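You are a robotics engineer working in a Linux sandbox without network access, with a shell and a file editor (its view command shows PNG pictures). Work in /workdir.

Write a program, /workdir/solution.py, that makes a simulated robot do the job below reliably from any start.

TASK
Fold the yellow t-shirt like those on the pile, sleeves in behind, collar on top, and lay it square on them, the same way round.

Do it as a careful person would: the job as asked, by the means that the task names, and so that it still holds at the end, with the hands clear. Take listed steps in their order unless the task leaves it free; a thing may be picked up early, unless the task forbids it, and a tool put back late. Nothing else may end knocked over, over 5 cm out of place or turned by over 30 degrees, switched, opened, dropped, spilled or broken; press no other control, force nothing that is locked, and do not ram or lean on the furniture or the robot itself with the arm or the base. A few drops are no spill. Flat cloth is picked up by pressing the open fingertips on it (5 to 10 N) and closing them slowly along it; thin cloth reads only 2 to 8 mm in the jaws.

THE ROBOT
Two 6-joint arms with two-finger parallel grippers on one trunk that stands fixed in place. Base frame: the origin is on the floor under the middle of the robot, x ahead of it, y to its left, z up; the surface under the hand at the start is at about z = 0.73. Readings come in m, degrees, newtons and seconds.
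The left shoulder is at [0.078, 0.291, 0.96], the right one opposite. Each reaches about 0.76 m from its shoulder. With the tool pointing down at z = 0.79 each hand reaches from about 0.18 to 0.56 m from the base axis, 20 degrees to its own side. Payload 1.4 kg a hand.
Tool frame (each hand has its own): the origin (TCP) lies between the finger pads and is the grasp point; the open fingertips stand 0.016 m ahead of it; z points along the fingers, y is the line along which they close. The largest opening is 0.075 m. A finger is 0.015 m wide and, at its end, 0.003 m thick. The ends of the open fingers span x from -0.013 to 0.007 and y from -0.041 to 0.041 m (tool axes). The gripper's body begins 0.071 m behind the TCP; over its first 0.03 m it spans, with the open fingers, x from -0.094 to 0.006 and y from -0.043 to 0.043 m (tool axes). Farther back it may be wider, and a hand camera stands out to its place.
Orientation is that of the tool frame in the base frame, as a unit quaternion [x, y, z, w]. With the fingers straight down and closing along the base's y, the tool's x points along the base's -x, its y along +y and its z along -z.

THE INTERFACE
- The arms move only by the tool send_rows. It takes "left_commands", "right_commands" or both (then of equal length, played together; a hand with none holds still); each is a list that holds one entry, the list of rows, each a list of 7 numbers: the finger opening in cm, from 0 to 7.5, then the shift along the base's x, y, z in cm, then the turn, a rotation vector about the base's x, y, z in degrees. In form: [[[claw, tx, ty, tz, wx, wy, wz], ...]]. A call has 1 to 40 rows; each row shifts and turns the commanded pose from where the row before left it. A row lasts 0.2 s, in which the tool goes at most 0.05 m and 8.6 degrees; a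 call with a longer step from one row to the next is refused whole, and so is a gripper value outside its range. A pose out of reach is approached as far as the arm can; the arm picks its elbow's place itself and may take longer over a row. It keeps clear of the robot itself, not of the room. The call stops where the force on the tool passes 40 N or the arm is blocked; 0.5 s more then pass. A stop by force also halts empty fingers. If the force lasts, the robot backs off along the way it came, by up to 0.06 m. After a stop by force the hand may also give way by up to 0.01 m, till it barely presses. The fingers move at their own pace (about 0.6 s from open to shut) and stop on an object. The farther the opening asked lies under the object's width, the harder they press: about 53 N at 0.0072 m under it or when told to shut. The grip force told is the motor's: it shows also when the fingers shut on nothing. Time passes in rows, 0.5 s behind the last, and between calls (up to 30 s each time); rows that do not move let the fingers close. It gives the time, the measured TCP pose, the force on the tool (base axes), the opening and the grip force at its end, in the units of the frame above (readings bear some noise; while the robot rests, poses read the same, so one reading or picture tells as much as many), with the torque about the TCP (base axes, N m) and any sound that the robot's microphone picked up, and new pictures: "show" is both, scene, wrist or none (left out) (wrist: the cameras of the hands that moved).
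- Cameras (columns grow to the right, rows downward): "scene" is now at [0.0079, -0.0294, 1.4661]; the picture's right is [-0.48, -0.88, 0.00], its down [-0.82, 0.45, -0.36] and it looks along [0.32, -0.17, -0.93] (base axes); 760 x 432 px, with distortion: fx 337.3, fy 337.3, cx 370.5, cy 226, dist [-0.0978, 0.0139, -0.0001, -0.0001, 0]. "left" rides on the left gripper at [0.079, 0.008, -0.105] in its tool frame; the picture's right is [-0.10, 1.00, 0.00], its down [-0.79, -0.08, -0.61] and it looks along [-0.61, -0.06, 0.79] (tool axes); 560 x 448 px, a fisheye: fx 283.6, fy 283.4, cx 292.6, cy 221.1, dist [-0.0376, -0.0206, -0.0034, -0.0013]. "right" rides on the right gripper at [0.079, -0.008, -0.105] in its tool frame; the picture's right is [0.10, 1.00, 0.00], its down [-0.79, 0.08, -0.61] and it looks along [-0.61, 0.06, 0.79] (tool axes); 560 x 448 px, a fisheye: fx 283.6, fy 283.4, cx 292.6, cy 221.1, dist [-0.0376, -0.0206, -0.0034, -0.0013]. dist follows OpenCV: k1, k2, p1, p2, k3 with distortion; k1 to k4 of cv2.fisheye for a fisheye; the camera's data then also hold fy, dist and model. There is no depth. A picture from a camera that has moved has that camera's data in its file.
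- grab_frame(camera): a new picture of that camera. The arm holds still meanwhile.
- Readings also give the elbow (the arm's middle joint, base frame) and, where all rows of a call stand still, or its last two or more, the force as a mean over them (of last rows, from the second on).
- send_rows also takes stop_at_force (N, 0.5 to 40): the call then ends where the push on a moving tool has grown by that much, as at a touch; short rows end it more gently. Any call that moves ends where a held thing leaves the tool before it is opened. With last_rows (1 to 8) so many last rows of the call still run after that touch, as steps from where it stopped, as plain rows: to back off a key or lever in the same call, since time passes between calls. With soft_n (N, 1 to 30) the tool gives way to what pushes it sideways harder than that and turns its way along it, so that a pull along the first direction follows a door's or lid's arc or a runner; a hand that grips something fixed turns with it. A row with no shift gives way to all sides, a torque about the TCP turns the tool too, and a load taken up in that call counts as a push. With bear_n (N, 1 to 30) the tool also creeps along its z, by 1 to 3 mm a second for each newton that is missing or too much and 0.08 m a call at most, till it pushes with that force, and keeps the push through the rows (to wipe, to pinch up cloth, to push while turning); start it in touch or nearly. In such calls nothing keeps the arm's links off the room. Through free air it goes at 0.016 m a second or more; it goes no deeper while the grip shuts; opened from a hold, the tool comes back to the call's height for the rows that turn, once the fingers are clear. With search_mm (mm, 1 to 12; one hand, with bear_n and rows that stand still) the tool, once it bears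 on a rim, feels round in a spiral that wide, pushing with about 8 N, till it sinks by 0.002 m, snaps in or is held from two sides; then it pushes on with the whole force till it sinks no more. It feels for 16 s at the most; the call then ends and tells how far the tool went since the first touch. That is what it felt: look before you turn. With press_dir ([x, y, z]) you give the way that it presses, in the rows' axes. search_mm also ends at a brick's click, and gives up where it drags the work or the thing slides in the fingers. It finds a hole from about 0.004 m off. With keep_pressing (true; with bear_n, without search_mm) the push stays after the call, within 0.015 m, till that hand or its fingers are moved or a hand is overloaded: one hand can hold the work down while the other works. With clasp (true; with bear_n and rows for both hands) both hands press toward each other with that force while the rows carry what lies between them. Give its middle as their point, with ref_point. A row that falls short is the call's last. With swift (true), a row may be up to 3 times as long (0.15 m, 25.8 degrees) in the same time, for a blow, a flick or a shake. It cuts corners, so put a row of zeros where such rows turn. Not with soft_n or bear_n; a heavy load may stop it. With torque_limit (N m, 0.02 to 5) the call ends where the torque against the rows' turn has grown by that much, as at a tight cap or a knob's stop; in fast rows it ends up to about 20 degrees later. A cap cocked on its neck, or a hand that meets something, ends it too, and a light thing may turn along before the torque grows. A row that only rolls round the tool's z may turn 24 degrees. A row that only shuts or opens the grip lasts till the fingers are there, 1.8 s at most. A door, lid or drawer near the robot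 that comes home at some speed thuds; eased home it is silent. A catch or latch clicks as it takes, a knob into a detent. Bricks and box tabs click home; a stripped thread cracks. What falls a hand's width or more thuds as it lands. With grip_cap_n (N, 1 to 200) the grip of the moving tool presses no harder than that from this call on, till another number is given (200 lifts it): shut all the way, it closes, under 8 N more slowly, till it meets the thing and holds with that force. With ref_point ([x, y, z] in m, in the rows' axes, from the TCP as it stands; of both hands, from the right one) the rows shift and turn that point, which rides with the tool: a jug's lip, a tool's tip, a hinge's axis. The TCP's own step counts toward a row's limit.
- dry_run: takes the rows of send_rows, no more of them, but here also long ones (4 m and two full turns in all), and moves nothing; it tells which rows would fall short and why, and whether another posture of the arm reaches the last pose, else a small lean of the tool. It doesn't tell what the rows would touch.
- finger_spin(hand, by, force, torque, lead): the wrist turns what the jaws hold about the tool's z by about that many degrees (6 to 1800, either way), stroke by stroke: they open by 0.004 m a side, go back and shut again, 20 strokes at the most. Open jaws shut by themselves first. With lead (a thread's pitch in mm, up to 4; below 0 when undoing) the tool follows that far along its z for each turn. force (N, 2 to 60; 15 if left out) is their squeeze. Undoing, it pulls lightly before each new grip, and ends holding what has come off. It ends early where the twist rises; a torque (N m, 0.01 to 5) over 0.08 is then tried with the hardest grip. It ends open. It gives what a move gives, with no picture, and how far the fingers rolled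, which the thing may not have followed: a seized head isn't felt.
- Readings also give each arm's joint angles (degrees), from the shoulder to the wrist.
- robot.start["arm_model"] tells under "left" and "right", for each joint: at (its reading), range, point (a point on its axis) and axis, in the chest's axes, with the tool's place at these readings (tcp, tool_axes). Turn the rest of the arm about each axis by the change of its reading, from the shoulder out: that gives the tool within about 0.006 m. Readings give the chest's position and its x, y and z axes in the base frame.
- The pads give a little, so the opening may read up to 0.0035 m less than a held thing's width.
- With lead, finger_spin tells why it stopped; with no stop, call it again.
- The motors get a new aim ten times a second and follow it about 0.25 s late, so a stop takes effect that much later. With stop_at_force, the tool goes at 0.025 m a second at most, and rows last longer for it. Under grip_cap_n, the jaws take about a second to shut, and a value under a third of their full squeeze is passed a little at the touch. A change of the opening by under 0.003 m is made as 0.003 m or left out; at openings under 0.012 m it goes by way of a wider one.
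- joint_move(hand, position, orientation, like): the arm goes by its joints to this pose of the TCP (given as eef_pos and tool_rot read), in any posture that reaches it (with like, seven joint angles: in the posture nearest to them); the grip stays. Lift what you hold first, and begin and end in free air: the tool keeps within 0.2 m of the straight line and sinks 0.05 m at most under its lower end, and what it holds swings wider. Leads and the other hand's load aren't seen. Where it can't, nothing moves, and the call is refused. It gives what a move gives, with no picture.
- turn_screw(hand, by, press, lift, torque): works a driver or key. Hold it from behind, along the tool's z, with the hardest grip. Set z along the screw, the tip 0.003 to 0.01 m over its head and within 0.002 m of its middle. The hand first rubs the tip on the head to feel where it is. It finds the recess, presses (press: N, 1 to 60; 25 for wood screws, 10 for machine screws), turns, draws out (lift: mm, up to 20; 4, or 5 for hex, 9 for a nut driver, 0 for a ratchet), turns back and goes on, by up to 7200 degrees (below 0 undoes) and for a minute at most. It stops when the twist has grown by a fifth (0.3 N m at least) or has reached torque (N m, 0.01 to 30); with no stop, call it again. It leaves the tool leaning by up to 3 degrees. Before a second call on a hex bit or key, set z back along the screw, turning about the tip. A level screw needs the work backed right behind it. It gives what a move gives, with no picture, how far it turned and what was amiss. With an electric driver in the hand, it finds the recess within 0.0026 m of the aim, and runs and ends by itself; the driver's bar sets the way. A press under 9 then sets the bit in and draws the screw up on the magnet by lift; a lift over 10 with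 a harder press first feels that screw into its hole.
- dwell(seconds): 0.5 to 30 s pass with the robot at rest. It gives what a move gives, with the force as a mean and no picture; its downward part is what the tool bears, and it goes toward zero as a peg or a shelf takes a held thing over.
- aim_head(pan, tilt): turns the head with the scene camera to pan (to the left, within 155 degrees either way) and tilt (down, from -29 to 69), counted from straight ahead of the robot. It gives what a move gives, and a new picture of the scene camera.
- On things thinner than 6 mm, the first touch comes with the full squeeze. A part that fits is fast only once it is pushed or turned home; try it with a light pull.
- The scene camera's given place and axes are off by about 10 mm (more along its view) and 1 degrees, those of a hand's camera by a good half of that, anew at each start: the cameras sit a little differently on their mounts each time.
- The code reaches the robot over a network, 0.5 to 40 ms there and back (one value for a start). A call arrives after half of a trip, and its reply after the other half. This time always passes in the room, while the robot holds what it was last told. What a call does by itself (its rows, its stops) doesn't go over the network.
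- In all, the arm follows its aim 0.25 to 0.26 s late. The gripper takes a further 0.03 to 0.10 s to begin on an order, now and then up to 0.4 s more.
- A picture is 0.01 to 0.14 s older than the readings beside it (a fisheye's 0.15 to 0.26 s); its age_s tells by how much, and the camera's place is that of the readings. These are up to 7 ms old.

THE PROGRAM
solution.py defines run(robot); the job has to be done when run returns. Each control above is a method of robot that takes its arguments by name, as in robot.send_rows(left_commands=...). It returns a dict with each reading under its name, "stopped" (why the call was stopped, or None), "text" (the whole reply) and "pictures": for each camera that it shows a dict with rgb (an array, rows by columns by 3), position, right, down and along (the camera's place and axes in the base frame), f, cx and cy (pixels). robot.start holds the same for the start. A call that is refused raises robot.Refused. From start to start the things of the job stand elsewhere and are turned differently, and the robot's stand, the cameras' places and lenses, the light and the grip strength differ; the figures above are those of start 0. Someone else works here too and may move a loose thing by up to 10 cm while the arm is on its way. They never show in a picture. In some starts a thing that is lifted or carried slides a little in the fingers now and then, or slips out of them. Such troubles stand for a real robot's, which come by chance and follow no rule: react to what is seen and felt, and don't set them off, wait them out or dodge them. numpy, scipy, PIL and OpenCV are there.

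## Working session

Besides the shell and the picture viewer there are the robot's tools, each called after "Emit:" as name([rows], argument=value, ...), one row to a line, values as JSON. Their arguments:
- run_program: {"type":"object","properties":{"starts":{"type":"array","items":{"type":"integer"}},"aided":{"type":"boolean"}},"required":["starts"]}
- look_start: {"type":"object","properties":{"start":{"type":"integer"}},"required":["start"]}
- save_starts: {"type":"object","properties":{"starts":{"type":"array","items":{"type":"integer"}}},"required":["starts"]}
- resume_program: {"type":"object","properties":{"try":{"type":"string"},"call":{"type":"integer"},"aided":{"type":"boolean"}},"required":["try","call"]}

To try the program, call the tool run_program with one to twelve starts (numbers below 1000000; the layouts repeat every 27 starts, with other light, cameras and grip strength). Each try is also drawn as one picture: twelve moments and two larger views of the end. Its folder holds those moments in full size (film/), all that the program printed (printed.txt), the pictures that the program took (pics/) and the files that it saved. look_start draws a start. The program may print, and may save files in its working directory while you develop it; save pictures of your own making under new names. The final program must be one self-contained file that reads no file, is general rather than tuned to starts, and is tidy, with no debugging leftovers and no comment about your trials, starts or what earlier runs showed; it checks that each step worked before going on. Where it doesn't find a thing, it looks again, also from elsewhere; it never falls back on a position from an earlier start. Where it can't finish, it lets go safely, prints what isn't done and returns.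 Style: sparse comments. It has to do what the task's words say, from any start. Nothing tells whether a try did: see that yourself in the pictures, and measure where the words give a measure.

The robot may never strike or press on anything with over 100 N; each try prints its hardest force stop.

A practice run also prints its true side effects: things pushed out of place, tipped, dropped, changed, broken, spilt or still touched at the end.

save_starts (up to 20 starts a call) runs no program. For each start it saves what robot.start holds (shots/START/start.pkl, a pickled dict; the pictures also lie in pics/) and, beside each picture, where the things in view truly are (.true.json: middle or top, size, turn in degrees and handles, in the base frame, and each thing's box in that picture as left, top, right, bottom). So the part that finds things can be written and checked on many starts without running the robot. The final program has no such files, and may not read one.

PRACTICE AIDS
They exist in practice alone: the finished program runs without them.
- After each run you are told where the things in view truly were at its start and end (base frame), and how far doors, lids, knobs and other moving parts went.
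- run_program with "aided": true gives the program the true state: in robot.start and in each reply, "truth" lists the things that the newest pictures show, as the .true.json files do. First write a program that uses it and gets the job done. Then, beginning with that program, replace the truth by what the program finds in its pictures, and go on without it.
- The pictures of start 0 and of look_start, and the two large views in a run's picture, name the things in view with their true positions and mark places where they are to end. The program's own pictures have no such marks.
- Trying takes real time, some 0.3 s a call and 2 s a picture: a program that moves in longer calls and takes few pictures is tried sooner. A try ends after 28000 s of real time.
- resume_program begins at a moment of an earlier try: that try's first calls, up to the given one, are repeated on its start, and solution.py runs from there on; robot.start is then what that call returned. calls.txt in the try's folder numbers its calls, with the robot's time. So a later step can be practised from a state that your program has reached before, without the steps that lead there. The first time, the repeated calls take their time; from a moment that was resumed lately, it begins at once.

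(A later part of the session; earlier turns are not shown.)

```bash
cd /workdir; ls; wc -l base.py kin.py see.py exp.py; cat base.py kin.py see.py
```

```text
base.py
dry.py
exp.py
exp_010.py
exp_015.py
exp_016.py
exp_017.py
exp_018.py
exp_fold1.py
fake.py
fit2.py
fit3.py
fit4.py
fitcol.py
kin.py
kin_018.py
lib.py
look.py
pics
reach.py
rep.py
runs
scan.py
see.py
setlay.py
setvar.py
sh.py
sh2.py
shots
solution.py
start0
t1.py
t2.py
v
   71 base.py
  120 kin.py
   36 see.py
  205 exp.py
  432 total
import time
import numpy as np
from scipy.spatial.transform import Rotation as Rot
A = np.array
TIP = A([0.004, 0, 0.016])
TABLE = 0.73

def log(*a):
    print(*a, file=open('log.txt', 'a'))

def angles_of(R):
    e = (R * Rot.from_quat([0, 1, 0, 0]).inv()).as_euler('ZXY', degrees=True)
    return A([e[0], -e[2], e[1]])

class Bot:
    def __init__(s, robot):
        s.r = robot; s.last = robot.start; s.t0 = time.time()
        s.claw = {h: (7.5 if s.last[h + '_finger_gap'] > 0.07 else 0 if s.last[h + '_finger_force'] > 4 else round(100 * s.last[h + '_finger_gap'], 1)) for h in ('left', 'right')}
        s.cmd = {h: s.pose(h) for h in s.claw}
    def pose(s, h):
        R = Rot.from_quat(s.last[h + '_tool_rot'])
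        return A(s.last[h + '_eef_pos']) + R.apply(TIP), R
    def gap(s, h): return s.last[h + '_finger_gap']
    def build(s, way, step=0.04, most=8.0):
        hands = [h for h in s.claw if any(h in w for w in way)]
        cur = {h: (*s.cmd[h], s.claw[h]) for h in hands}; rows = {h: [] for h in hands}
        for w in way:
            tg = {}
            for h in hands:
                t = list(w.get(h, ())) + [None] * 3
                tg[h] = tuple(c if v is None else v for c, v in zip(cur[h], t))
            n = w.get('n', 1)
            for h in hands:
                n = max(n, int(np.ceil(np.linalg.norm(tg[h][0] - cur[h][0]) / w.get('step', step) - 1e-6)), int(np.ceil(np.degrees((tg[h][1] * cur[h][1].inv()).magnitude()) / most - 1e-6)))
            for h in hands:
                p0, R0, c0 = cur[h]; p1, R1, c1 = tg[h]; rv = (R1 * R0.inv()).as_rotvec()
                prev = p0 - R0.apply(TIP)
                for i in range(1, n + 1):
                    f = i / n; R = Rot.from_rotvec(rv * f) * R0; p = p0 + (p1 - p0) * f - R.apply(TIP)
                    rows[h].append([float(v) for v in (c0 + (c1 - c0) * f, *((p - prev) * 100), *np.degrees(rv / n))]); prev = p
                cur[h] = tg[h]
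        return rows, cur
    def go(s, way, tag='', show=None, **k):
        rows, cur = s.build(way); n = len(next(iter(rows.values())))
        for i in range(0, n, 40):
            kk = dict(k)
            if show and i + 40 >= n: kk['show'] = show
            s.last = s.r.send_rows(**{h + '_commands': [v[i:i + 40]] for h, v in rows.items()}, **kk)
            cut = s.last['stopped'] or 'out of reach' in s.last['text']
            if cut: break
        L = s.last
        msg = '%-10s r%.0f t%.1f' % (tag, time.time() - s.t0, L['time'])
        for h in rows:
            s.cmd[h] = cur[h][:2]; s.claw[h] = cur[h][2]
            p, R = s.pose(h)
            msg += ' | %s %.3f %.3f %.3f (%d %d %d) e%s Fz %.0f g %.1f/%.0f' % (h[0], *p, *angles_of(R), ((p - s.cmd[h][0]) * 1000).round().astype(int), L[h + '_wrist_force'][2], L[h + '_finger_gap'] * 1000, L[h + '_finger_force'])
            if cut: s.cmd[h] = s.pose(h)
        log(msg)
        for line in L['text'].split('\n'):
            if line and line.split(':')[0].split('_')[0] not in ('time', 'left', 'right', 'chest position', 'chest axes', 'head pan, tilt', 'stops so far') and 'joints allow' not in line and 'pictures' not in line: log('    !', line[:200])
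        if show:
            from PIL import Image
            import json
            s.count = getattr(s, 'count', 0) + 1
            for name, c in L['pictures'].items():
                f = 'p%02d_%s_%s' % (s.count, tag.replace(' ', '_'), name)
                Image.fromarray(c['rgb']).save(f + '.png'); json.dump({k: (v.tolist() if hasattr(v, 'tolist') else v) for k, v in c.items() if k != 'rgb'}, open(f + '.json', 'w'))
        return not cut
    def shirt(s):
        for t in s.last.get('truth', []):
            if t['name'] == 'yellow t-shirt': return t
from scipy.optimize import least_squares
SIDE = {'left': 1, 'right': -1}
UP = A([0, 0, 1.0])
SHELL = A([[x, y, z, 0.004] for x in (-0.092, 0.004) for y in (-0.052, 0.052) for z in (-0.073, -0.101)]
          + [[0.079 + a, b, -0.105 + c, 0.004] for a in (-0.015, 0.015) for b in (-0.015, 0.015) for c in (-0.015, 0.015)]
          + [[-0.06, 0, -0.045, 0.006], [-0.03, 0, -0.02, 0.006], [-0.044, 0, -0.125, 0.033]])
HAND_BALLS = A([[-0.06, -0.025, -0.09, 0.022], [-0.06, 0.025, -0.09, 0.022], [-0.02, -0.02, -0.084, 0.022], [-0.02, 0.02, -0.084, 0.022],
                [-0.047, 0, -0.135, 0.027], [0.079, 0, -0.11, 0.018], [0.04, 0, -0.118, 0.008], [-0.02, 0, -0.035, 0.02], [0, 0, 0, 0.015]])
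WRIST_BALLS = A([[0.005, 0.009, 0.031], [0.07, 0.021, 0.032], [0.074, -0.009, 0.03], [0.012, 0.078, 0.037], [0.009, 0.056, 0.045]])
FORE_BALLS = A([[0.008, 0, 0.044], [0.049, 0, 0.03], [0.09, 0.02, 0.033], [0.13, 0.035, 0.038], [0.17, 0.04, 0.04], [0.21, 0.04, 0.04], [0.252, 0, 0.05]])


def unit(a):
    return A([np.cos(np.radians(a)), np.sin(np.radians(a)), 0])


def turn(angles):
    """(yaw, tilt, lean): tilt points the fingers ahead along yaw, lean to the left of it."""
    a = np.asarray(angles, float)
    return Rot.from_euler('ZXY', a[..., [0, 2, 1]] * [1, 1, -1] + [0, 0, 180], degrees=True)


def dot(a, b):
    return (a * b).sum(-1, keepdims=True)


def chain(hand, tip, M):
    """Joint places, joint axes and joint overshoots of an arm, for tool axes M (n, 3, 3)."""
    base = A([0.06, 0.3 * SIDE[hand], 0.96])
    wrist = tip - M @ (TIP + [0.044, 0, 0.1675])
    er = (wrist - base) * [1, 1, 0]
    er /= np.sqrt(dot(er, er))
    z = M[..., 2]
    pitch = np.arctan2(dot(z, er), z[:, 2:]) % (2 * np.pi)
    fore = wrist - 0.0739 * (np.sin(pitch) * er + np.cos(pitch) * UP)
    r, h = dot(fore - base, er) - 0.02, fore[:, 2:] - base[2]
    span = np.hypot(r, h)
    bend = np.arccos(np.clip((span ** 2 - 0.264 ** 2 - 0.2521 ** 2) / (2 * 0.264 * 0.2521), -1, 1))
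    q2 = np.arctan2(r, h) - np.arctan2(0.2521 * np.sin(bend), 0.264 + 0.2521 * np.cos(bend))
    q4 = np.degrees(pitch - q2 - bend) - 13.74
    out = np.sin(pitch) * UP - np.cos(pitch) * er
    q6 = np.degrees(np.arctan2(dot(M[..., 1], out), -dot(M[..., 0], out)))
    shoulder = base + 0.02 * er
    elbow = shoulder + 0.264 * (np.sin(q2) * er + np.cos(q2) * UP)
    across = np.cross(UP, er)
    places = np.stack([base + 0 * er, shoulder, elbow, fore, wrist, wrist], 1)
    axes = np.stack([UP + 0 * er, across, across, across, out, z], 1)
    return places, axes, np.hstack([span - 0.497, 0.15 - span, 0.002 * (abs(q4) - 82), 0.002 * (abs(q6) - 112)])


def give(hand, tip, angles):
    """How far the soft joints let the tip go for each newton pushing it up."""
    places, axes, _ = chain(hand, tip, turn([angles]).as_matrix())
    J = np.cross(axes[0], tip - places[0])
    return (J.T / [80, 80, 80, 30, 30, 30]) @ J[:, 2]


def outside(*gaps):
    g = np.stack(gaps)
    return np.sqrt((np.maximum(g, 0) ** 2).sum(0)) + np.minimum(g.max(0), 0)


def arm_balls(hand, tip, M):
    """Balls that cover an arm (the last four its upper arm), their radii and the joint overshoots."""
    places, axes, joints = chain(hand, tip, M)
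    shoulder, elbow, fore, wrist = (places[:, i, None] for i in range(1, 5))
    along = (elbow - fore) / 0.2521
    balls = [tip + (HAND_BALLS[:, :3] - TIP) @ M.transpose(0, 2, 1),
             wrist + WRIST_BALLS[:, :1] * axes[:, 4, None] + WRIST_BALLS[:, 1:2] * (fore - wrist) / 0.0739,
             fore + FORE_BALLS[:, :1] * along + FORE_BALLS[:, 1:2] * np.cross(axes[:, 2, None], along),
             shoulder + (elbow - shoulder) * A([[0], [0.25], [0.5], [0.75]])]
    return np.hstack(balls), np.r_[HAND_BALLS[:, 3], WRIST_BALLS[:, 2], FORE_BALLS[:, 2], 0.07, 0.05, 0.045, 0.045], joints


class Room:
    def __init__(self, wall, left, pile):
        self.wall, self.left, self.pile, self.height, self.margin = wall, left, pile, 0.042, 0.018

    def strain(self, tips, angles, sunk=None):
        """Overshoots (m) of reach and clearance for angles (n, hands, 3)."""
        over, arms = [], []
        for i, (hand, tip) in enumerate(tips.items()):
            M = turn(angles[:, i]).as_matrix()
            balls, radii, joints = arm_balls(hand, tip, M)
            arms.append([balls] + ([arm_balls(hand, tip + sunk[hand], M)[0]] if sunk else []))
            P = np.hstack([tip + (SHELL[:, :3] - TIP) @ M.transpose(0, 2, 1), balls[:, 9:15]])
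            x, y, z = P.transpose(2, 0, 1)
            centre, heading = self.pile
            gaps = [np.where(np.arange(P.shape[1]) < 16, z - TABLE, 1), self.wall - x, self.left - y,
                    outside(self.wall - 0.052 - x, abs(z - 0.915) - 0.02),
                    np.minimum(outside(x - 0.163, z - 0.865, 0.79 - z), outside(np.hypot(x - 0.06, abs(y) - 0.3) - 0.068, z - 1.02)),
                    outside(abs((P - centre) @ unit(heading)) - 0.105, abs((P - centre) @ unit(heading + 90)) - 0.095, z - TABLE - self.height)]
            over += [joints, 0.012 - (np.stack(gaps, 1) - np.r_[SHELL[:, 3], radii[9:15] + 0.003]).min(2)]
        if len(arms) == 2:
            gaps = [(np.linalg.norm(a[:, :, None] - b[:, None], axis=3) - radii[:, None] - radii).min((1, 2)) for a, b in zip(*arms)]
            over.append(self.margin - np.min(gaps, 0)[:, None])
        return np.hstack(over)

    def postures(self, tips, wish, stiff=(1.5, 1, 1), guess=None, sunk=None):
        """The angles nearest to the wished ones that are in reach and clear, their overshoot and their cost."""
        x0 = A([wish[h] for h in tips], float).ravel()
        weight = np.tile(stiff, len(tips))

        def cost(X):
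            over = self.strain(tips, X.reshape(len(X), -1, 3), sunk)
            return np.hstack([(X - x0) * weight, 8000 * np.maximum(over, 0)])

        def slope(x):
            c = cost(np.vstack([x, x + 0.05 * np.eye(len(x))]))
            return (c[1:] - c[0]).T / 0.05

        first = x0 if guess is None else A([guess[h] for h in tips], float).ravel()
        best = None
        for k in ([0, 0, 0], [0, 20, 0], [0, -12, 0], [25, 10, 0], [-25, 10, 0]):
            fit = least_squares(lambda x: cost(x[None])[0], first + np.tile(k, len(tips)), slope, max_nfev=25, xtol=1e-3, ftol=1e-3)
            if best is None or fit.cost < best.cost:
                best = fit
            if best.fun[len(x0):].max() < 12:
                break
        return dict(zip(tips, best.x.reshape(-1, 3))), best.fun[len(x0):].max() / 8000, best.cost
import cv2
RES = 0.002
XS, YS = np.arange(0.14, 0.8, RES), np.arange(-0.5, 0.72, RES)
GRID = np.stack(np.meshgrid(XS, YS, indexing='ij'), -1)


def project(cam, P):
    d = P - A(cam['position'])
    x, y, z = d @ A(cam['right']), d @ A(cam['down']), d @ A(cam['along'])
    k = cam['dist']
    if cam['model'] == 'fisheye':
        r = np.hypot(x, y) + 1e-12
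        t = np.arctan2(r, z)
        scale, seen = t * np.polyval([*k[3::-1], 1], t * t) / r, t < 1.1
    else:
        z = np.maximum(z, 1e-6)
        r2 = (x * x + y * y) / z ** 2
        scale, seen = np.polyval([k[4], k[1], k[0], 1], np.minimum(r2, 4)) / z, r2 < 3.5
    return np.where(seen, cam['f'] * x * scale + cam['cx'], -9), np.where(seen, cam['fy'] * y * scale + cam['cy'], -9)


def sample(cam, image, xy, z):
    u, v = project(cam, np.concatenate([xy, np.full_like(xy[..., :1], z)], -1))
    return cv2.remap(image, u.astype('f4'), v.astype('f4'), cv2.INTER_LINEAR)


def cloth_mask(rgb):
    r, g, b = cv2.GaussianBlur(rgb, (0, 0), 0.7).astype('f4').transpose(2, 0, 1)
    return ((np.minimum(r, g) - b) / (np.maximum(r, g) + 12) > 0.3).astype('u1')


def blob(mask, near):
    mask = cv2.morphologyEx(mask, cv2.MORPH_OPEN, np.ones((3, 3), 'u1'))
    outlines = [c for c in cv2.findContours(mask, cv2.RETR_EXTERNAL, cv2.CHAIN_APPROX_NONE)[0] if cv2.contourArea(c) * RES ** 2 > 0.01]
    c = min(outlines, key=lambda c: np.linalg.norm(GRID[c[:, 0, 1], c[:, 0, 0]].mean(0) - near[:2]))
    return GRID[cv2.drawContours(mask * 0, [c], -1, 1, -1) > 0]
```

```bash
cd /workdir; cat exp.py; cat setlay.py fake.py rep.py sh.py sh2.py
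```

```text
def other(h): return 'left' if h == 'right' else 'right'

def route(b, stops, stiff=(1.5, 1, 1), guess=None):
    """stops: (tips, wish, options)"""
    way = []
    for tips, wish, k in stops:
        k = dict(k); claw = k.pop('claw', None)
        guess, bad, _ = b.room.postures(tips, wish, stiff, guess)
        if bad > 0.003: log('      posture', {h: (tips[h].round(3).tolist(), guess[h].round().tolist()) for h in tips}, 'bad %.3f' % bad, b.room.strain(tips, A([[guess[h] for h in tips]])).argmax())
        way.append({**{h: (tips[h], turn(guess[h]), claw) for h in tips}, **k})
    return way

def pinch(b, P, ang, opening, tag, force=8):
    off = {h: (b.cmd[h][0] - b.pose(h)[0]) * [0.6, 0.6, 0] for h in P}
    todo = list(P)
    for attempt in range(3):
        touch = {h: P[h] + off[h] + UP * 0.004 + turn(ang[h]).apply([-0.004 * attempt, 0, 0]) * [1, 1, 0] for h in todo}
        deep = {h: touch[h] - give(h, P[h], ang[h]) * (force + 3 * attempt) for h in todo}
        n = int((opening - 1.3) / 0.45)
        way = [{**{h: (touch[h], turn(ang[h])) for h in todo}, 'n': 2}, {**{h: (deep[h],) for h in todo}, 'n': 2}]
        way += [{h: (deep[h] - UP * 0.0015 * (j % 2 == 0), None, opening - (opening - 1.3) * (j + 1) / n) for h in todo} for j in range(n)]
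        way += [{h: (deep[h] - UP * 0.003, None, 0) for h in todo}]
        b.go(way, tag + ' shut')
        todo = [h for h in todo if b.gap(h) < 0.0022]
        if not todo: break
        b.go([{**{h: (deep[h], None, opening) for h in todo}, 'n': 3}, {**{h: (touch[h] + UP * 0.015,) for h in todo}, 'n': 2}], tag + ' again')

def release(b, out, tag, y=0.3):
    now = {h: angles_of(b.cmd[h][1]) for h in SIDE}; P = {h: b.cmd[h][0] + out * 0.008 for h in SIDE}
    way = [{**{h: (P[h] + UP * 0.002, None, 3.0) for h in SIDE}, 'n': 3}]
    way += route(b, [({h: P[h] + UP * 0.035 for h in SIDE}, now, dict(n=2)), ({h: P[h] + [0, 0.1 * SIDE[h], 0.08] for h in SIDE}, now, {})], guess=now)
    b.go(way + [{h: (A([0.28, y * SIDE[h], 0.96]), turn((0, 0, 0))) for h in SIDE}], tag + ' park', show='scene')
    t = b.shirt(); log('   ', t['corners'], t['own_corners'], t['neck'], t['top_z'])

def fit_pose(model, seen):
    m, p = A(model), A(seen)[:, :2]; zm = (m - m.mean(0)) @ [1, 1j]; zp = (p - p.mean(0)) @ [1, 1j]
    a = np.degrees(np.angle((zp * zm.conj()).sum())); c = m.mean(0)
    return A([*p.mean(0), TABLE]) - unit(a) * c[0] - unit(a + 90) * c[1], a

def points(b, near, z=0.735):
    c = b.last['pictures']['scene']
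    P = blob(sample(c, cloth_mask(c['rgb']), GRID, z), near) + b.off
    return np.c_[P, np.full(len(P), TABLE)]

def vee(p, a, w, tilt=28, lean=0, **k):
    return ({h: p + unit(a + 90) * w * SIDE[h] for h in SIDE}, {h: (a - 90 * SIDE[h], tilt, lean * SIDE[h]) for h in SIDE}, k)

U = {'far': 0.348, 'near': 0.025}
V = {'far': 0.092, 'near': 0.087}
TILT = {'far': 32, 'near': -8}

def set_grips(b, H, a, s):
    x = (H + unit(a + 90) * s * 0.09)[0]; c = unit(a)[0]
    U['near'] = float(np.clip((0.238 - x) / c, 0.025, 0.06)); U['far'] = float(np.clip((b.room.wall - 0.085 - x) / c, 0.33, 0.35))

def line(H, a, far, s, v, z, slack=0.0):
    role = {far: 'far', other(far): 'near'}
    tips = {h: H + unit(a) * (U[r] + (slack if r == 'far' else -slack)) + unit(a + 90) * s * (V[r] + v) + UP * z for h, r in role.items()}
    return tips, {h: (a, TILT[r], 0) for h, r in role.items()}

def line_grip(b, H, a, far, s):
    set_grips(b, H, a, s); P, wish = line(H, a, far, s, 0, 0); near = other(far)
    return (P, *b.room.postures(P, wish, (1.5, 1, 30), sunk={near: -give(near, P[near], wish[near]) * 8, far: UP * 0.012}))

def plan(b, H, a):
    best = []; M = H + unit(a) * 0.19; C, ap = b.room.pile
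    for s in (1, -1):
        y = s * max(s * M[1] + 0.015, 0.0)
        if s > 0: y = max(M[1] + 0.015, min(y, C[1] - 0.29))
        shift = abs(y - M[1]); room = np.degrees((shift - 0.015) / 0.17)
        a1 = a - np.clip(a, -room, room); H1 = M + A([np.clip(0.405 - M[0], 0, 0.25 * shift), y - M[1], 0]) - unit(a1) * 0.19
        c1, f1 = min((line_grip(b, H, a, f, s)[3] + b.room.postures(*line(H1, a1, f, s, 0, 0.012))[2], f) for f in SIDE)
        c2, f2 = min((line_grip(b, H1, a1, f, -s)[3], f) for f in SIDE)
        best.append((c1 + c2 + 500 * shift, s, y, a1, f1, f2, H1))
    best.sort(key=lambda t: t[0]); log('plan', [(int(t[0]), t[1], round(float(t[2]), 3), int(t[3]), *t[4:6]) for t in best])
    return best[0][1:]

def side(b, H0, a0, H, a, s, far, tag, top):
    P, ang, bad, _ = line_grip(b, H0, a0, far, s); near = other(far)
    if bad > 0.003: log('      pinch posture bad', bad)
    def aside(h, d, z): return P[h] + [0, d * SIDE[h], z]
    b.go(route(b, [({h: aside(h, 0.11, 0.075) for h in P}, ang, dict(claw=4.0)), ({far: aside(far, 0.04, 0.04), near: aside(near, 0.11, 0.075)}, ang, {})], (1.5, 1, 3), ang) + [{far: (aside(far, 0, 0.02), turn(ang[far]))}], tag + 'f over', show='wrist')
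    pinch(b, {far: P[far]}, ang, 4.0, tag + 'f')
    b.go([{far: (aside(far, 0, 0.014),), near: (aside(near, 0.07, 0.05),), 'n': 2}, {near: (aside(near, 0.025, 0.028), turn(ang[near]))}, {near: (aside(near, 0, 0.02),)}], tag + 'n over', show='wrist')
    pinch(b, {near: P[near]}, ang, 4.0, tag + 'n')
    p0 = line(H0, a0, far, s, 0, 0, 0.002)[0]
    tips, wish = line(H, a, far, s, -top, top, 0.002)
    def at(v, z, **k): return (*line(H, a, far, s, v, z, 0.002), k)
    def rise(f, **k): return ({h: p0[h] + (tips[h] - p0[h]) * [f ** 1.3, f ** 1.3, f] for h in p0}, wish, k)
    b.go(route(b, [rise(0.2, n=3), rise(0.45, step=0.025), rise(0.7, step=0.025), rise(1, step=0.025),
                   at(-top + 0.012, top - 0.004, step=0.015), at(-top + 0.035, top - 0.022, step=0.02), at(-0.075, 0.085, step=0.02), at(-0.035, 0.045, step=0.02), at(-0.008, 0.02, step=0.015), at(0, 0.012, step=0.015)], guess=ang), tag + ' down')
    release(b, unit(a + 90) * s, tag)

def strip(b):
    t = b.shirt(); o = t['own_corners']
    H0, a0 = fit_pose([(0, 0.1505), (0, -0.1505), (0.385, 0)], [o[0], o[1], t['neck']])
    b.off = np.zeros(2); P = points(b, H0 + unit(a0) * 0.2) - H0; u, v = P @ unit(a0), P @ unit(a0 + 90)
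    b.off = (unit(a0) * (0.397 - np.percentile(u, 99.9)) - unit(a0 + 90) * (v.max() + v.min()) / 2)[:2]; log('off', b.off)
    s, y, a, f1, f2, H = plan(b, H0, a0)
    side(b, H0, a0, H, a, s, f1, 'op1', 0.15)
    t = b.shirt(); o = t['own_corners']
    H, a = fit_pose([(0, -s * 0.1505), (0.305, -s * 0.23), (0.385, 0)], [o[(1 + s) // 2], o[2 if s > 0 else 3], t['neck']])
    side(b, H, a, H + unit(a + 90) * -s * 0.008, a, -s, f2, 'op2', 0.145)
    return a

def measure(b, a, rows, z=0.745):
    """Neck-based frame; middle and width of the cloth at these distances from the neck."""
    N = A([*b.shirt()['neck'][:2], TABLE]); P = points(b, N - unit(a) * 0.1, z) - N
    u, v = P @ unit(a), P @ unit(a + 90); out = []
    for r in rows:
        w = v[abs(u + r) < 0.01]
        out.append((N - unit(a) * r + unit(a + 90) * (w.max() + w.min()) / 2, w.max() - w.min()) if len(w) else (N - unit(a) * r, 0))
    b.length = -np.percentile(u, 0.5); log('measure', [round(float(o[1]), 3) for o in out], round(b.length, 3))
    return out

def tuck(b, G, a, w, path, tag):
    e = unit(a); P, wish, _ = vee(G, a, w); ang = b.room.postures(P, wish, (1.5, 1, 30))[0]
    b.go(route(b, [({h: P[h] + [0, 0.07 * SIDE[h], 0.1] for h in P}, ang, dict(claw=4.0))], guess=ang) + [{h: (P[h] + UP * 0.03, turn(ang[h])) for h in P}], tag + ' over', show='wrist')
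    pinch(b, P, ang, 4.0, tag)
    least = (0.222 + abs(w * e[1]) - G[0]) / e[0]
    b.go(route(b, [vee(G + e * max(u, least) + UP * z, a, w, step=0.02, n=3 if i == 0 else 1) for i, (u, z) in enumerate(path)], guess=ang), tag + ' down')
    release(b, -e, tag, 0.35)

def halve(b, a, k):
    r = [0.125, 0.105][k]
    (G1, w1), (G3, w3) = measure(b, a, [0.385 - r, 0.05])
    d = G3 - G1; a = np.degrees(np.arctan2(d[1], d[0])); f = r + 0.005
    tuck(b, G1, a, w1 / 2 - 0.022, [(0.003, 0.03), (0.3 * f, 0.72 * r), (0.65 * f, r), (f, r + 0.008), (f - 0.02, r - 0.01), (f - r + 0.03, 0.05), (f - r, 0.02)], 'op3a')
    (G2, w2), = measure(b, a, [0.195]); d = np.clip(b.length - 0.195, 0.03, 0.12)
    tuck(b, G2, a, min(w2 / 2 - 0.022, 0.07), [(-0.003, 0.03), (-0.4 * d, 0.7 * d + 0.015), (-d, d + 0.015), (-1.6 * d, 0.7 * d + 0.015), (-2 * d + 0.005, 0.025)], 'op3')
    return a

def gather(b, E, a, tag, depth=0.035, margin=0.016, force=3, leans=(15, 33), tilt=10):
    """The inner finger comes down depth inside the side edge points E, the outer one sweeps in along the mat."""
    g0 = depth + margin
    def pose(h, g, press=0.0, z=0.0):
        lean = np.interp(g, [0.015, g0], leans[::-1]); out = unit(a + 90) * SIDE[h]; ang = (a, tilt, -lean * SIDE[h])
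        p = E[h] + out * (g / 2 * np.cos(np.radians(lean)) - depth) + UP * (0.003 + z + g / 2 * np.sin(np.radians(lean)))
        return p + off[h] - give(h, p, ang) * press, turn(ang), g * 100
    off = {h: 0 for h in E}
    b.go([{h: (pose(h, g0, 0, 0.11)[0] + [0, 0.05 * SIDE[h], 0], *pose(h, g0)[1:]) for h in E}, {h: pose(h, g0, 0, 0.03) for h in E}], tag + ' over', show='wrist')
    off = {h: (b.cmd[h][0] - b.pose(h)[0]) * [0.6, 0.6, 0] for h in E}
    b.go([{**{h: pose(h, g0) for h in E}, 'n': 3}, {**{h: pose(h, g0, force) for h in E}, 'n': 2}], tag + ' press', show='wrist')
    G = np.linspace(g0, 0.016, int((g0 - 0.016) / 0.004) + 1)[1:]
    if not b.go([{h: pose(h, g, force) for h in E} for g in G] + [{h: (*pose(h, 0.01, force)[:2], 0) for h in E}], tag + ' shut'):
        b.go([{h: (b.cmd[h][0], None, 0) for h in E}], tag + ' shut2')

def away(b):
    now = {h: angles_of(b.cmd[h][1]) for h in SIDE}
    b.go(route(b, [({h: b.cmd[h][0] + UP * 0.04 + [-0.01, -0.1 * (h == 'right'), 0] for h in SIDE}, now, {})]) + [{'right': (A([0.3, -0.2, 0.96]), turn((0, 0, 0))), 'left': (A([0.22, min(0.57, b.room.left - 0.1), 1.0]), turn((45, 0, 0)))}], 'away', show='scene')
    t = b.shirt(); log('   ', t['corners'], t['own_corners'], t['neck'], t['top_z'])

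def free(b, hands, ap):
    out = {h: unit(ap + 90) * SIDE[h] for h in hands}; now = {h: angles_of(b.cmd[h][1]) for h in hands}
    b.go([{**{h: (b.cmd[h][0] + out[h] * 0.012, None, 3.0) for h in hands}, 'n': 3}] + route(b, [({h: b.cmd[h][0] + out[h] * 0.045 + UP * 0.005 for h in hands}, now, dict(n=3)), ({h: b.cmd[h][0] + out[h] * 0.05 + UP * 0.05 for h in hands}, now, {})]), 'op4 free')

def stack(b, a, back, up=40, depth=0.038):
    (G, w), = measure(b, a, [back]); e, n = unit(a), unit(a + 90)
    gather(b, {h: G + n * SIDE[h] * w / 2 for h in SIDE}, a, 'op4', depth)
    w = w / 2 - depth + 0.006
    def two(p, aa, tilt, **kk): return ({h: p + unit(aa + 90) * w * SIDE[h] for h in SIDE}, {h: (aa, tilt, -30 * SIDE[h]) for h in SIDE}, kk)
    C, ap = b.room.pile; e2 = unit(ap); S = (2, 0.7, 0.5); L = b.length - back; end = L - b.length / 2 - 0.005
    d = (C + e2 * end - unit(ap + 90) * w - A([0.06, -0.3, 0])) * [1, 1, 0]; short = d * max(0, 1 - 0.735 / np.linalg.norm(d)); log('short', short)
    def on(u, z, tilt, **kk): return two(C - short + e2 * u + UP * (0.041 + z), ap, tilt, **kk)
    u0 = -0.1 + 0.45 * L
    top = G - e * 0.02 + UP * (L + 0.065); there = C - short + e2 * u0 + UP * (L + 0.065)
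    b.go(route(b, [two(G + UP * 0.04, a, 18, n=3), two(G - e * 0.01 + UP * 0.1, a, up - 5, step=0.025), two(top, a, up, step=0.025)], S), 'op4 up', show='wrist')
    b.go(route(b, [two(top + (there - top) * f, a + (ap - a) * f, up, step=0.025) for f in (0.33, 0.66, 1)], S), 'op4 there', show='wrist')
    b.go(route(b, [on(u0, L - 0.015, up, step=0.015), on((end + u0) / 2, L * 0.6, up, step=0.015), on(end - 0.005, 0.035, up - 10, step=0.02), on(end, 0.014, 20, step=0.015)], S), 'op4 down', show='wrist')
    if short.any():
        free(b, ['right'], ap)
        b.go([{'right': (b.cmd['right'][0] + A([-0.05, -0.2, 0.06]),)}], 'op4 short', show='scene')
        b.go(route(b, [({'left': b.cmd['left'][0] + short * f + UP * z}, {'left': angles_of(b.cmd['left'][1])}, dict(step=0.012)) for f, z in ((0.3, 0.015), (1, 0))]), 'op4 drag')
        free(b, ['left'], ap)
    else: free(b, SIDE, ap)
    away(b)

def tow(b, a, height, depth=0.038):
    (M, w), = measure(b, a, [0.095]); C, ap = b.room.pile; beta = 90
    for i in range(6):
        g = A([np.clip(w / 2 / np.tan(np.radians(beta)), -0.06, 0.055), w / 2 - depth]); rho = 0.15
        G0, G1 = (c + unit(t) * g[0] + unit(t + 90) * g[1] for c, t in ((M, a), (C, ap)))
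        q0, q1 = G0 - unit(a + beta) * rho, G1 - unit(ap + beta) * rho
        beta = np.degrees(np.arctan2(*(q1 - q0)[1::-1])) - (a + ap) / 2
    log('tow', beta, g)
    gather(b, {'left': G0 + unit(a + 90) * depth}, a, 'op4', depth)
    stops = []; D = np.linalg.norm(q1 - q0)
    for f in np.linspace(0, 1, 9):
        t = a + (ap - a) * f; q = q0 + (q1 - q0) * f - unit((a + ap) / 2 + beta + 90) * np.radians(ap - a) * D * f * (1 - f) / 2
        z = np.interp(f, [0, 0.3, 0.85, 1], [0.03, height, height, 0.041 + 0.014])
        stops.append(({'left': q + unit(t + beta) * rho + UP * z}, {'left': (t, 10, -33)}, dict(step=0.02, n=2)))
    way = route(b, stops, (2, 0.7, 0.5))
    b.go(way[:4], 'op4 up', show='both'); b.go(way[4:7], 'op4 there', show='both'); b.go(way[7:], 'op4 down', show='both')
    free(b, ['left'], ap); away(b)

LAYOUT = {385.8: (0, {'C': [0.394, 0.407], 'ap': -6.0, 'wall': 0.64, 'left': 0.6989999999999998, 'H': [0.206, -0.016], 'a': -1.263}), 405.7: (11, {'C': [0.376, 0.347], 'ap': 5.0, 'wall': 0.64, 'left': 0.6989999999999998, 'H': [0.198, -0.066], 'a': 1.562}), 401.1: (40, {'C': [0.468, 0.353], 'ap': 6.0, 'wall': 0.64, 'left': 0.6989999999999998, 'H': [0.204, 0.002], 'a': 2.305}), 345.0: (51, {'C': [0.388, 0.383], 'ap': 23.0, 'wall': 0.64, 'left': 0.6989999999999998, 'H': [0.22, 0.021], 'a': 1.562}), 411.5: (20, {'C': [0.321, 0.321], 'ap': 8.0, 'wall': 0.69, 'left': 0.6489999999999999, 'H': [0.261, -0.021], 'a': -3.863}), 416.2: (30, {'C': [0.512, 0.317], 'ap': -14.0, 'wall': 0.74, 'left': 0.6479999999999999, 'H': [0.288, -0.096], 'a': 6.636}), 422.0: (41, {'C': [0.316, 0.335], 'ap': 11.0, 'wall': 0.64, 'left': 0.6489999999999999, 'H': [0.202, -0.034], 'a': -4.324}), 387.5: (1, {'C': [0.356, 0.284], 'ap': -13.0, 'wall': 0.6910000000000001, 'left': 0.5989999999999999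, 'H': [0.177, -0.131], 'a': 2.751}), 328.8: (50, {'C': [0.529, 0.25], 'ap': 16.0, 'wall': 0.69, 'left': 0.5989999999999999, 'H': [0.252, -0.13], 'a': 8.803}), 357.4: (10, {'C': [0.346, 0.38], 'ap': 16.0, 'wall': 0.6910000000000001, 'left': 0.6989999999999998, 'H': [0.256, -0.013], 'a': 1.56}), 383.5: (21, {'C': [0.381, 0.391], 'ap': -25.0, 'wall': 0.69, 'left': 0.6989999999999998, 'H': [0.18, -0.062], 'a': 1.562}), 356.9: (31, {'C': [0.376, 0.265], 'ap': 27.0, 'wall': 0.64, 'left': 0.5989999999999999, 'H': [0.198, -0.08], 'a': -11.091})}
def run(robot):
    b = Bot(robot); k, L = LAYOUT[round(robot.start['pictures']['scene']['f'], 2)]
    b.room = Room(L['wall'], L['left'], (A([*L['C'], TABLE]), L['ap']))
    robot.aim_head(pan=0, tilt=69)
    b.go([{h: (A([0.28, 0.35 * SIDE[h], 0.96]), turn((0, 0, 0))) for h in SIDE}], 'start', show='scene')
    a = halve(b, strip(b), k % 10); k //= 10
    if k < 4: stack(b, a, *[(0.055, 40), (0.075, 40), (0.095, 40), (0.075, 25)][k])
    else: tow(b, a, [0.085, 0.12][k - 4])
import sys,re,reach,pickle
V={}
for a in sys.argv[1:]:
    s,k=map(int,a.split(':')); st=pickle.load(open(f'shots/{s}/start.pkl','rb'))
    V[round(st['pictures']['scene']['f'],2)]=(k,{n:(v.round(3).tolist() if hasattr(v,'tolist') else v) for n,v in reach.layout(s%27).items()})
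assert len(V)==len(sys.argv)-1
t=re.sub(r'(?m)^LAYOUT = .*$','LAYOUT = %r'%V,open('exp.py').read()); open('exp.py','w').write(t)
import pickle, json, sys, glob, os, time, numpy as np
from scipy.spatial.transform import Rotation as Rot
import solution as S, lib
class Fake:
    class Refused(Exception): pass
    def __init__(s,n):
        s.start=pickle.load(open(f'/workdir/shots/{n}/start.pkl','rb')); s.start['truth']=[t for f in glob.glob(f'/workdir/shots/{n}/pics/*.true.json') for t in json.load(open(f))['things']]; s.st=dict(s.start); s.st['text']=''; s.st['pictures']={'scene':__import__('lib').load('/workdir/runs/010_start8/p09_op3_park_scene')}
    def aim_head(s,**k): return s.st
    def grab_frame(s,**k): return s.st
    def send_rows(s,**k):
        st=dict(s.st)
        for h in ('left','right'):
            if h+'_commands' in k:
                p=np.array(st[h+'_eef_pos']);R=Rot.from_quat(st[h+'_tool_rot']); rows=k[h+'_commands'][0]
                assert len(rows)<=40
                for r in rows:
                    assert np.linalg.norm(r[1:4])<=5 and np.linalg.norm(r[4:])<=8.6 and 0<=r[0]<=7.5,r
                    p=p+np.array(r[1:4])/100;R=Rot.from_rotvec(r[4:],degrees=True)*R
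                st[h+'_eef_pos']=p.round(5).tolist();st[h+'_tool_rot']=R.as_quat().tolist(); st[h+'_finger_gap']=max(0.003,r[0]/100)
        st['time']+=0.5+0.2*len(rows); s.st=st; return st
if __name__=='__main__':
    os.chdir('/tmp')
    for n in sys.argv[1:]:
        if os.path.exists('log.txt'): os.remove('log.txt')
        t=time.time(); S.run(Fake(int(n))); L=open('log.txt').read().split('\n')
        print(n,'cpu %.1f'%(time.time()-t),*[l[:170] for l in L if l.startswith('plan') or 'posture' in l or l.startswith('tow')][:4],sep=' | ')
import sys,re,glob
from look import *
run=sys.argv[1]; S=sys.argv[2].split(',')
for s in S:
    L=open(f'runs/{run}_start{s}/log.txt').read().split('\n'); out=[]; last=''
    for l in L:
        if l.startswith('    !'):
            m=re.search(r'(left|right).*?(limit at 40|other arm|robot.s body|leant on something, up to \d+|joint \d|blocked|stretch|left the tool|slid)',l); e='!%s:%s'%(last,(m[1][0]+' '+m[2][-12:]) if m else l[5:60])
            if e not in out: out.append(e)
        elif re.search(r' r\d+ t',l):
            last=l[:10].strip()
            if 'shut' in last: out.append(last[:3]+' '+','.join(re.findall(r'g ([\d.]+/\d+)',l)))
    print(s,' | '.join(out))
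for tag in sys.argv[3:]:
    P=[(glob.glob(f'runs/{run}_start{s}/p*_{tag}_scene.png') or sorted(glob.glob(f'runs/{run}_start{s}/p*scene.png')))[-1] for s in S]
    if tag=='away': tops(P,f'v/{tag}.png',4,x=(0.16,0.68),y=(0.12,0.64),res=0.0016,z=0.775,g=False)
    else: tops(P,f'v/{tag}.png',4,x=(0.17,0.69),y=(-0.28,0.24),res=0.0016,g=False)
import sys,glob,lib
from PIL import Image, ImageDraw
import numpy as np
run=sys.argv[1]; ims=[]
for pat in sys.argv[2:]:
    for p in sorted(glob.glob(f'runs/{run}/p*{pat}*.png')):
        im=Image.open(p).convert('RGB')
        im=im.crop((60,40,510,400)) if 'scene' in p else im.crop((30,0,530,400)).resize((450,360))
        a=np.array(im).astype(float); im=Image.fromarray(np.clip((a/np.percentile(a,97))**0.8*235,0,255).astype('u1'))
        ImageDraw.Draw(im).text((3,3),p.split('/')[-1],fill='red'); ims.append(im)
c=min(4,len(ims)); W=Image.new('RGB',(450*c,360*((len(ims)+c-1)//c)))
for i,im in enumerate(ims): W.paste(im,(i%c*450,i//c*360))
W.save('v/a.png')
import sys,glob
from PIL import Image, ImageDraw
import numpy as np
run=sys.argv[1]; S=sys.argv[2].split(','); ims=[]; sc=0.75 if len(S)>4 else 0.9
for pat in sys.argv[3:]:
    for s in S:
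        P=sorted(glob.glob(f'runs/{run}_start{s}/p*{pat}*.png'))
        if not P: ims.append(Image.new('RGB',(9,9))); continue
        p=P[-1]; im=Image.open(p).convert('RGB')
        im=im.crop((60,40,510,400)) if 'scene' in p else im.crop((30,0,530,400))
        im=im.resize((int(500*sc),int(400*sc)),Image.BICUBIC)
        a=np.array(im).astype(float); im=Image.fromarray(np.clip((a/np.percentile(a,97))**0.8*235,0,255).astype('u1'))
        ImageDraw.Draw(im).text((3,3),s+' '+p.split('/')[-1],fill='red'); ims.append(im)
c=len(S); w,h=int(500*sc),int(400*sc); W=Image.new('RGB',(w*c,h*((len(ims)+c-1)//c)))
for i,im in enumerate(ims): W.paste(im,(i%c*w,i//c*h))
W.save('v/a.png')
```

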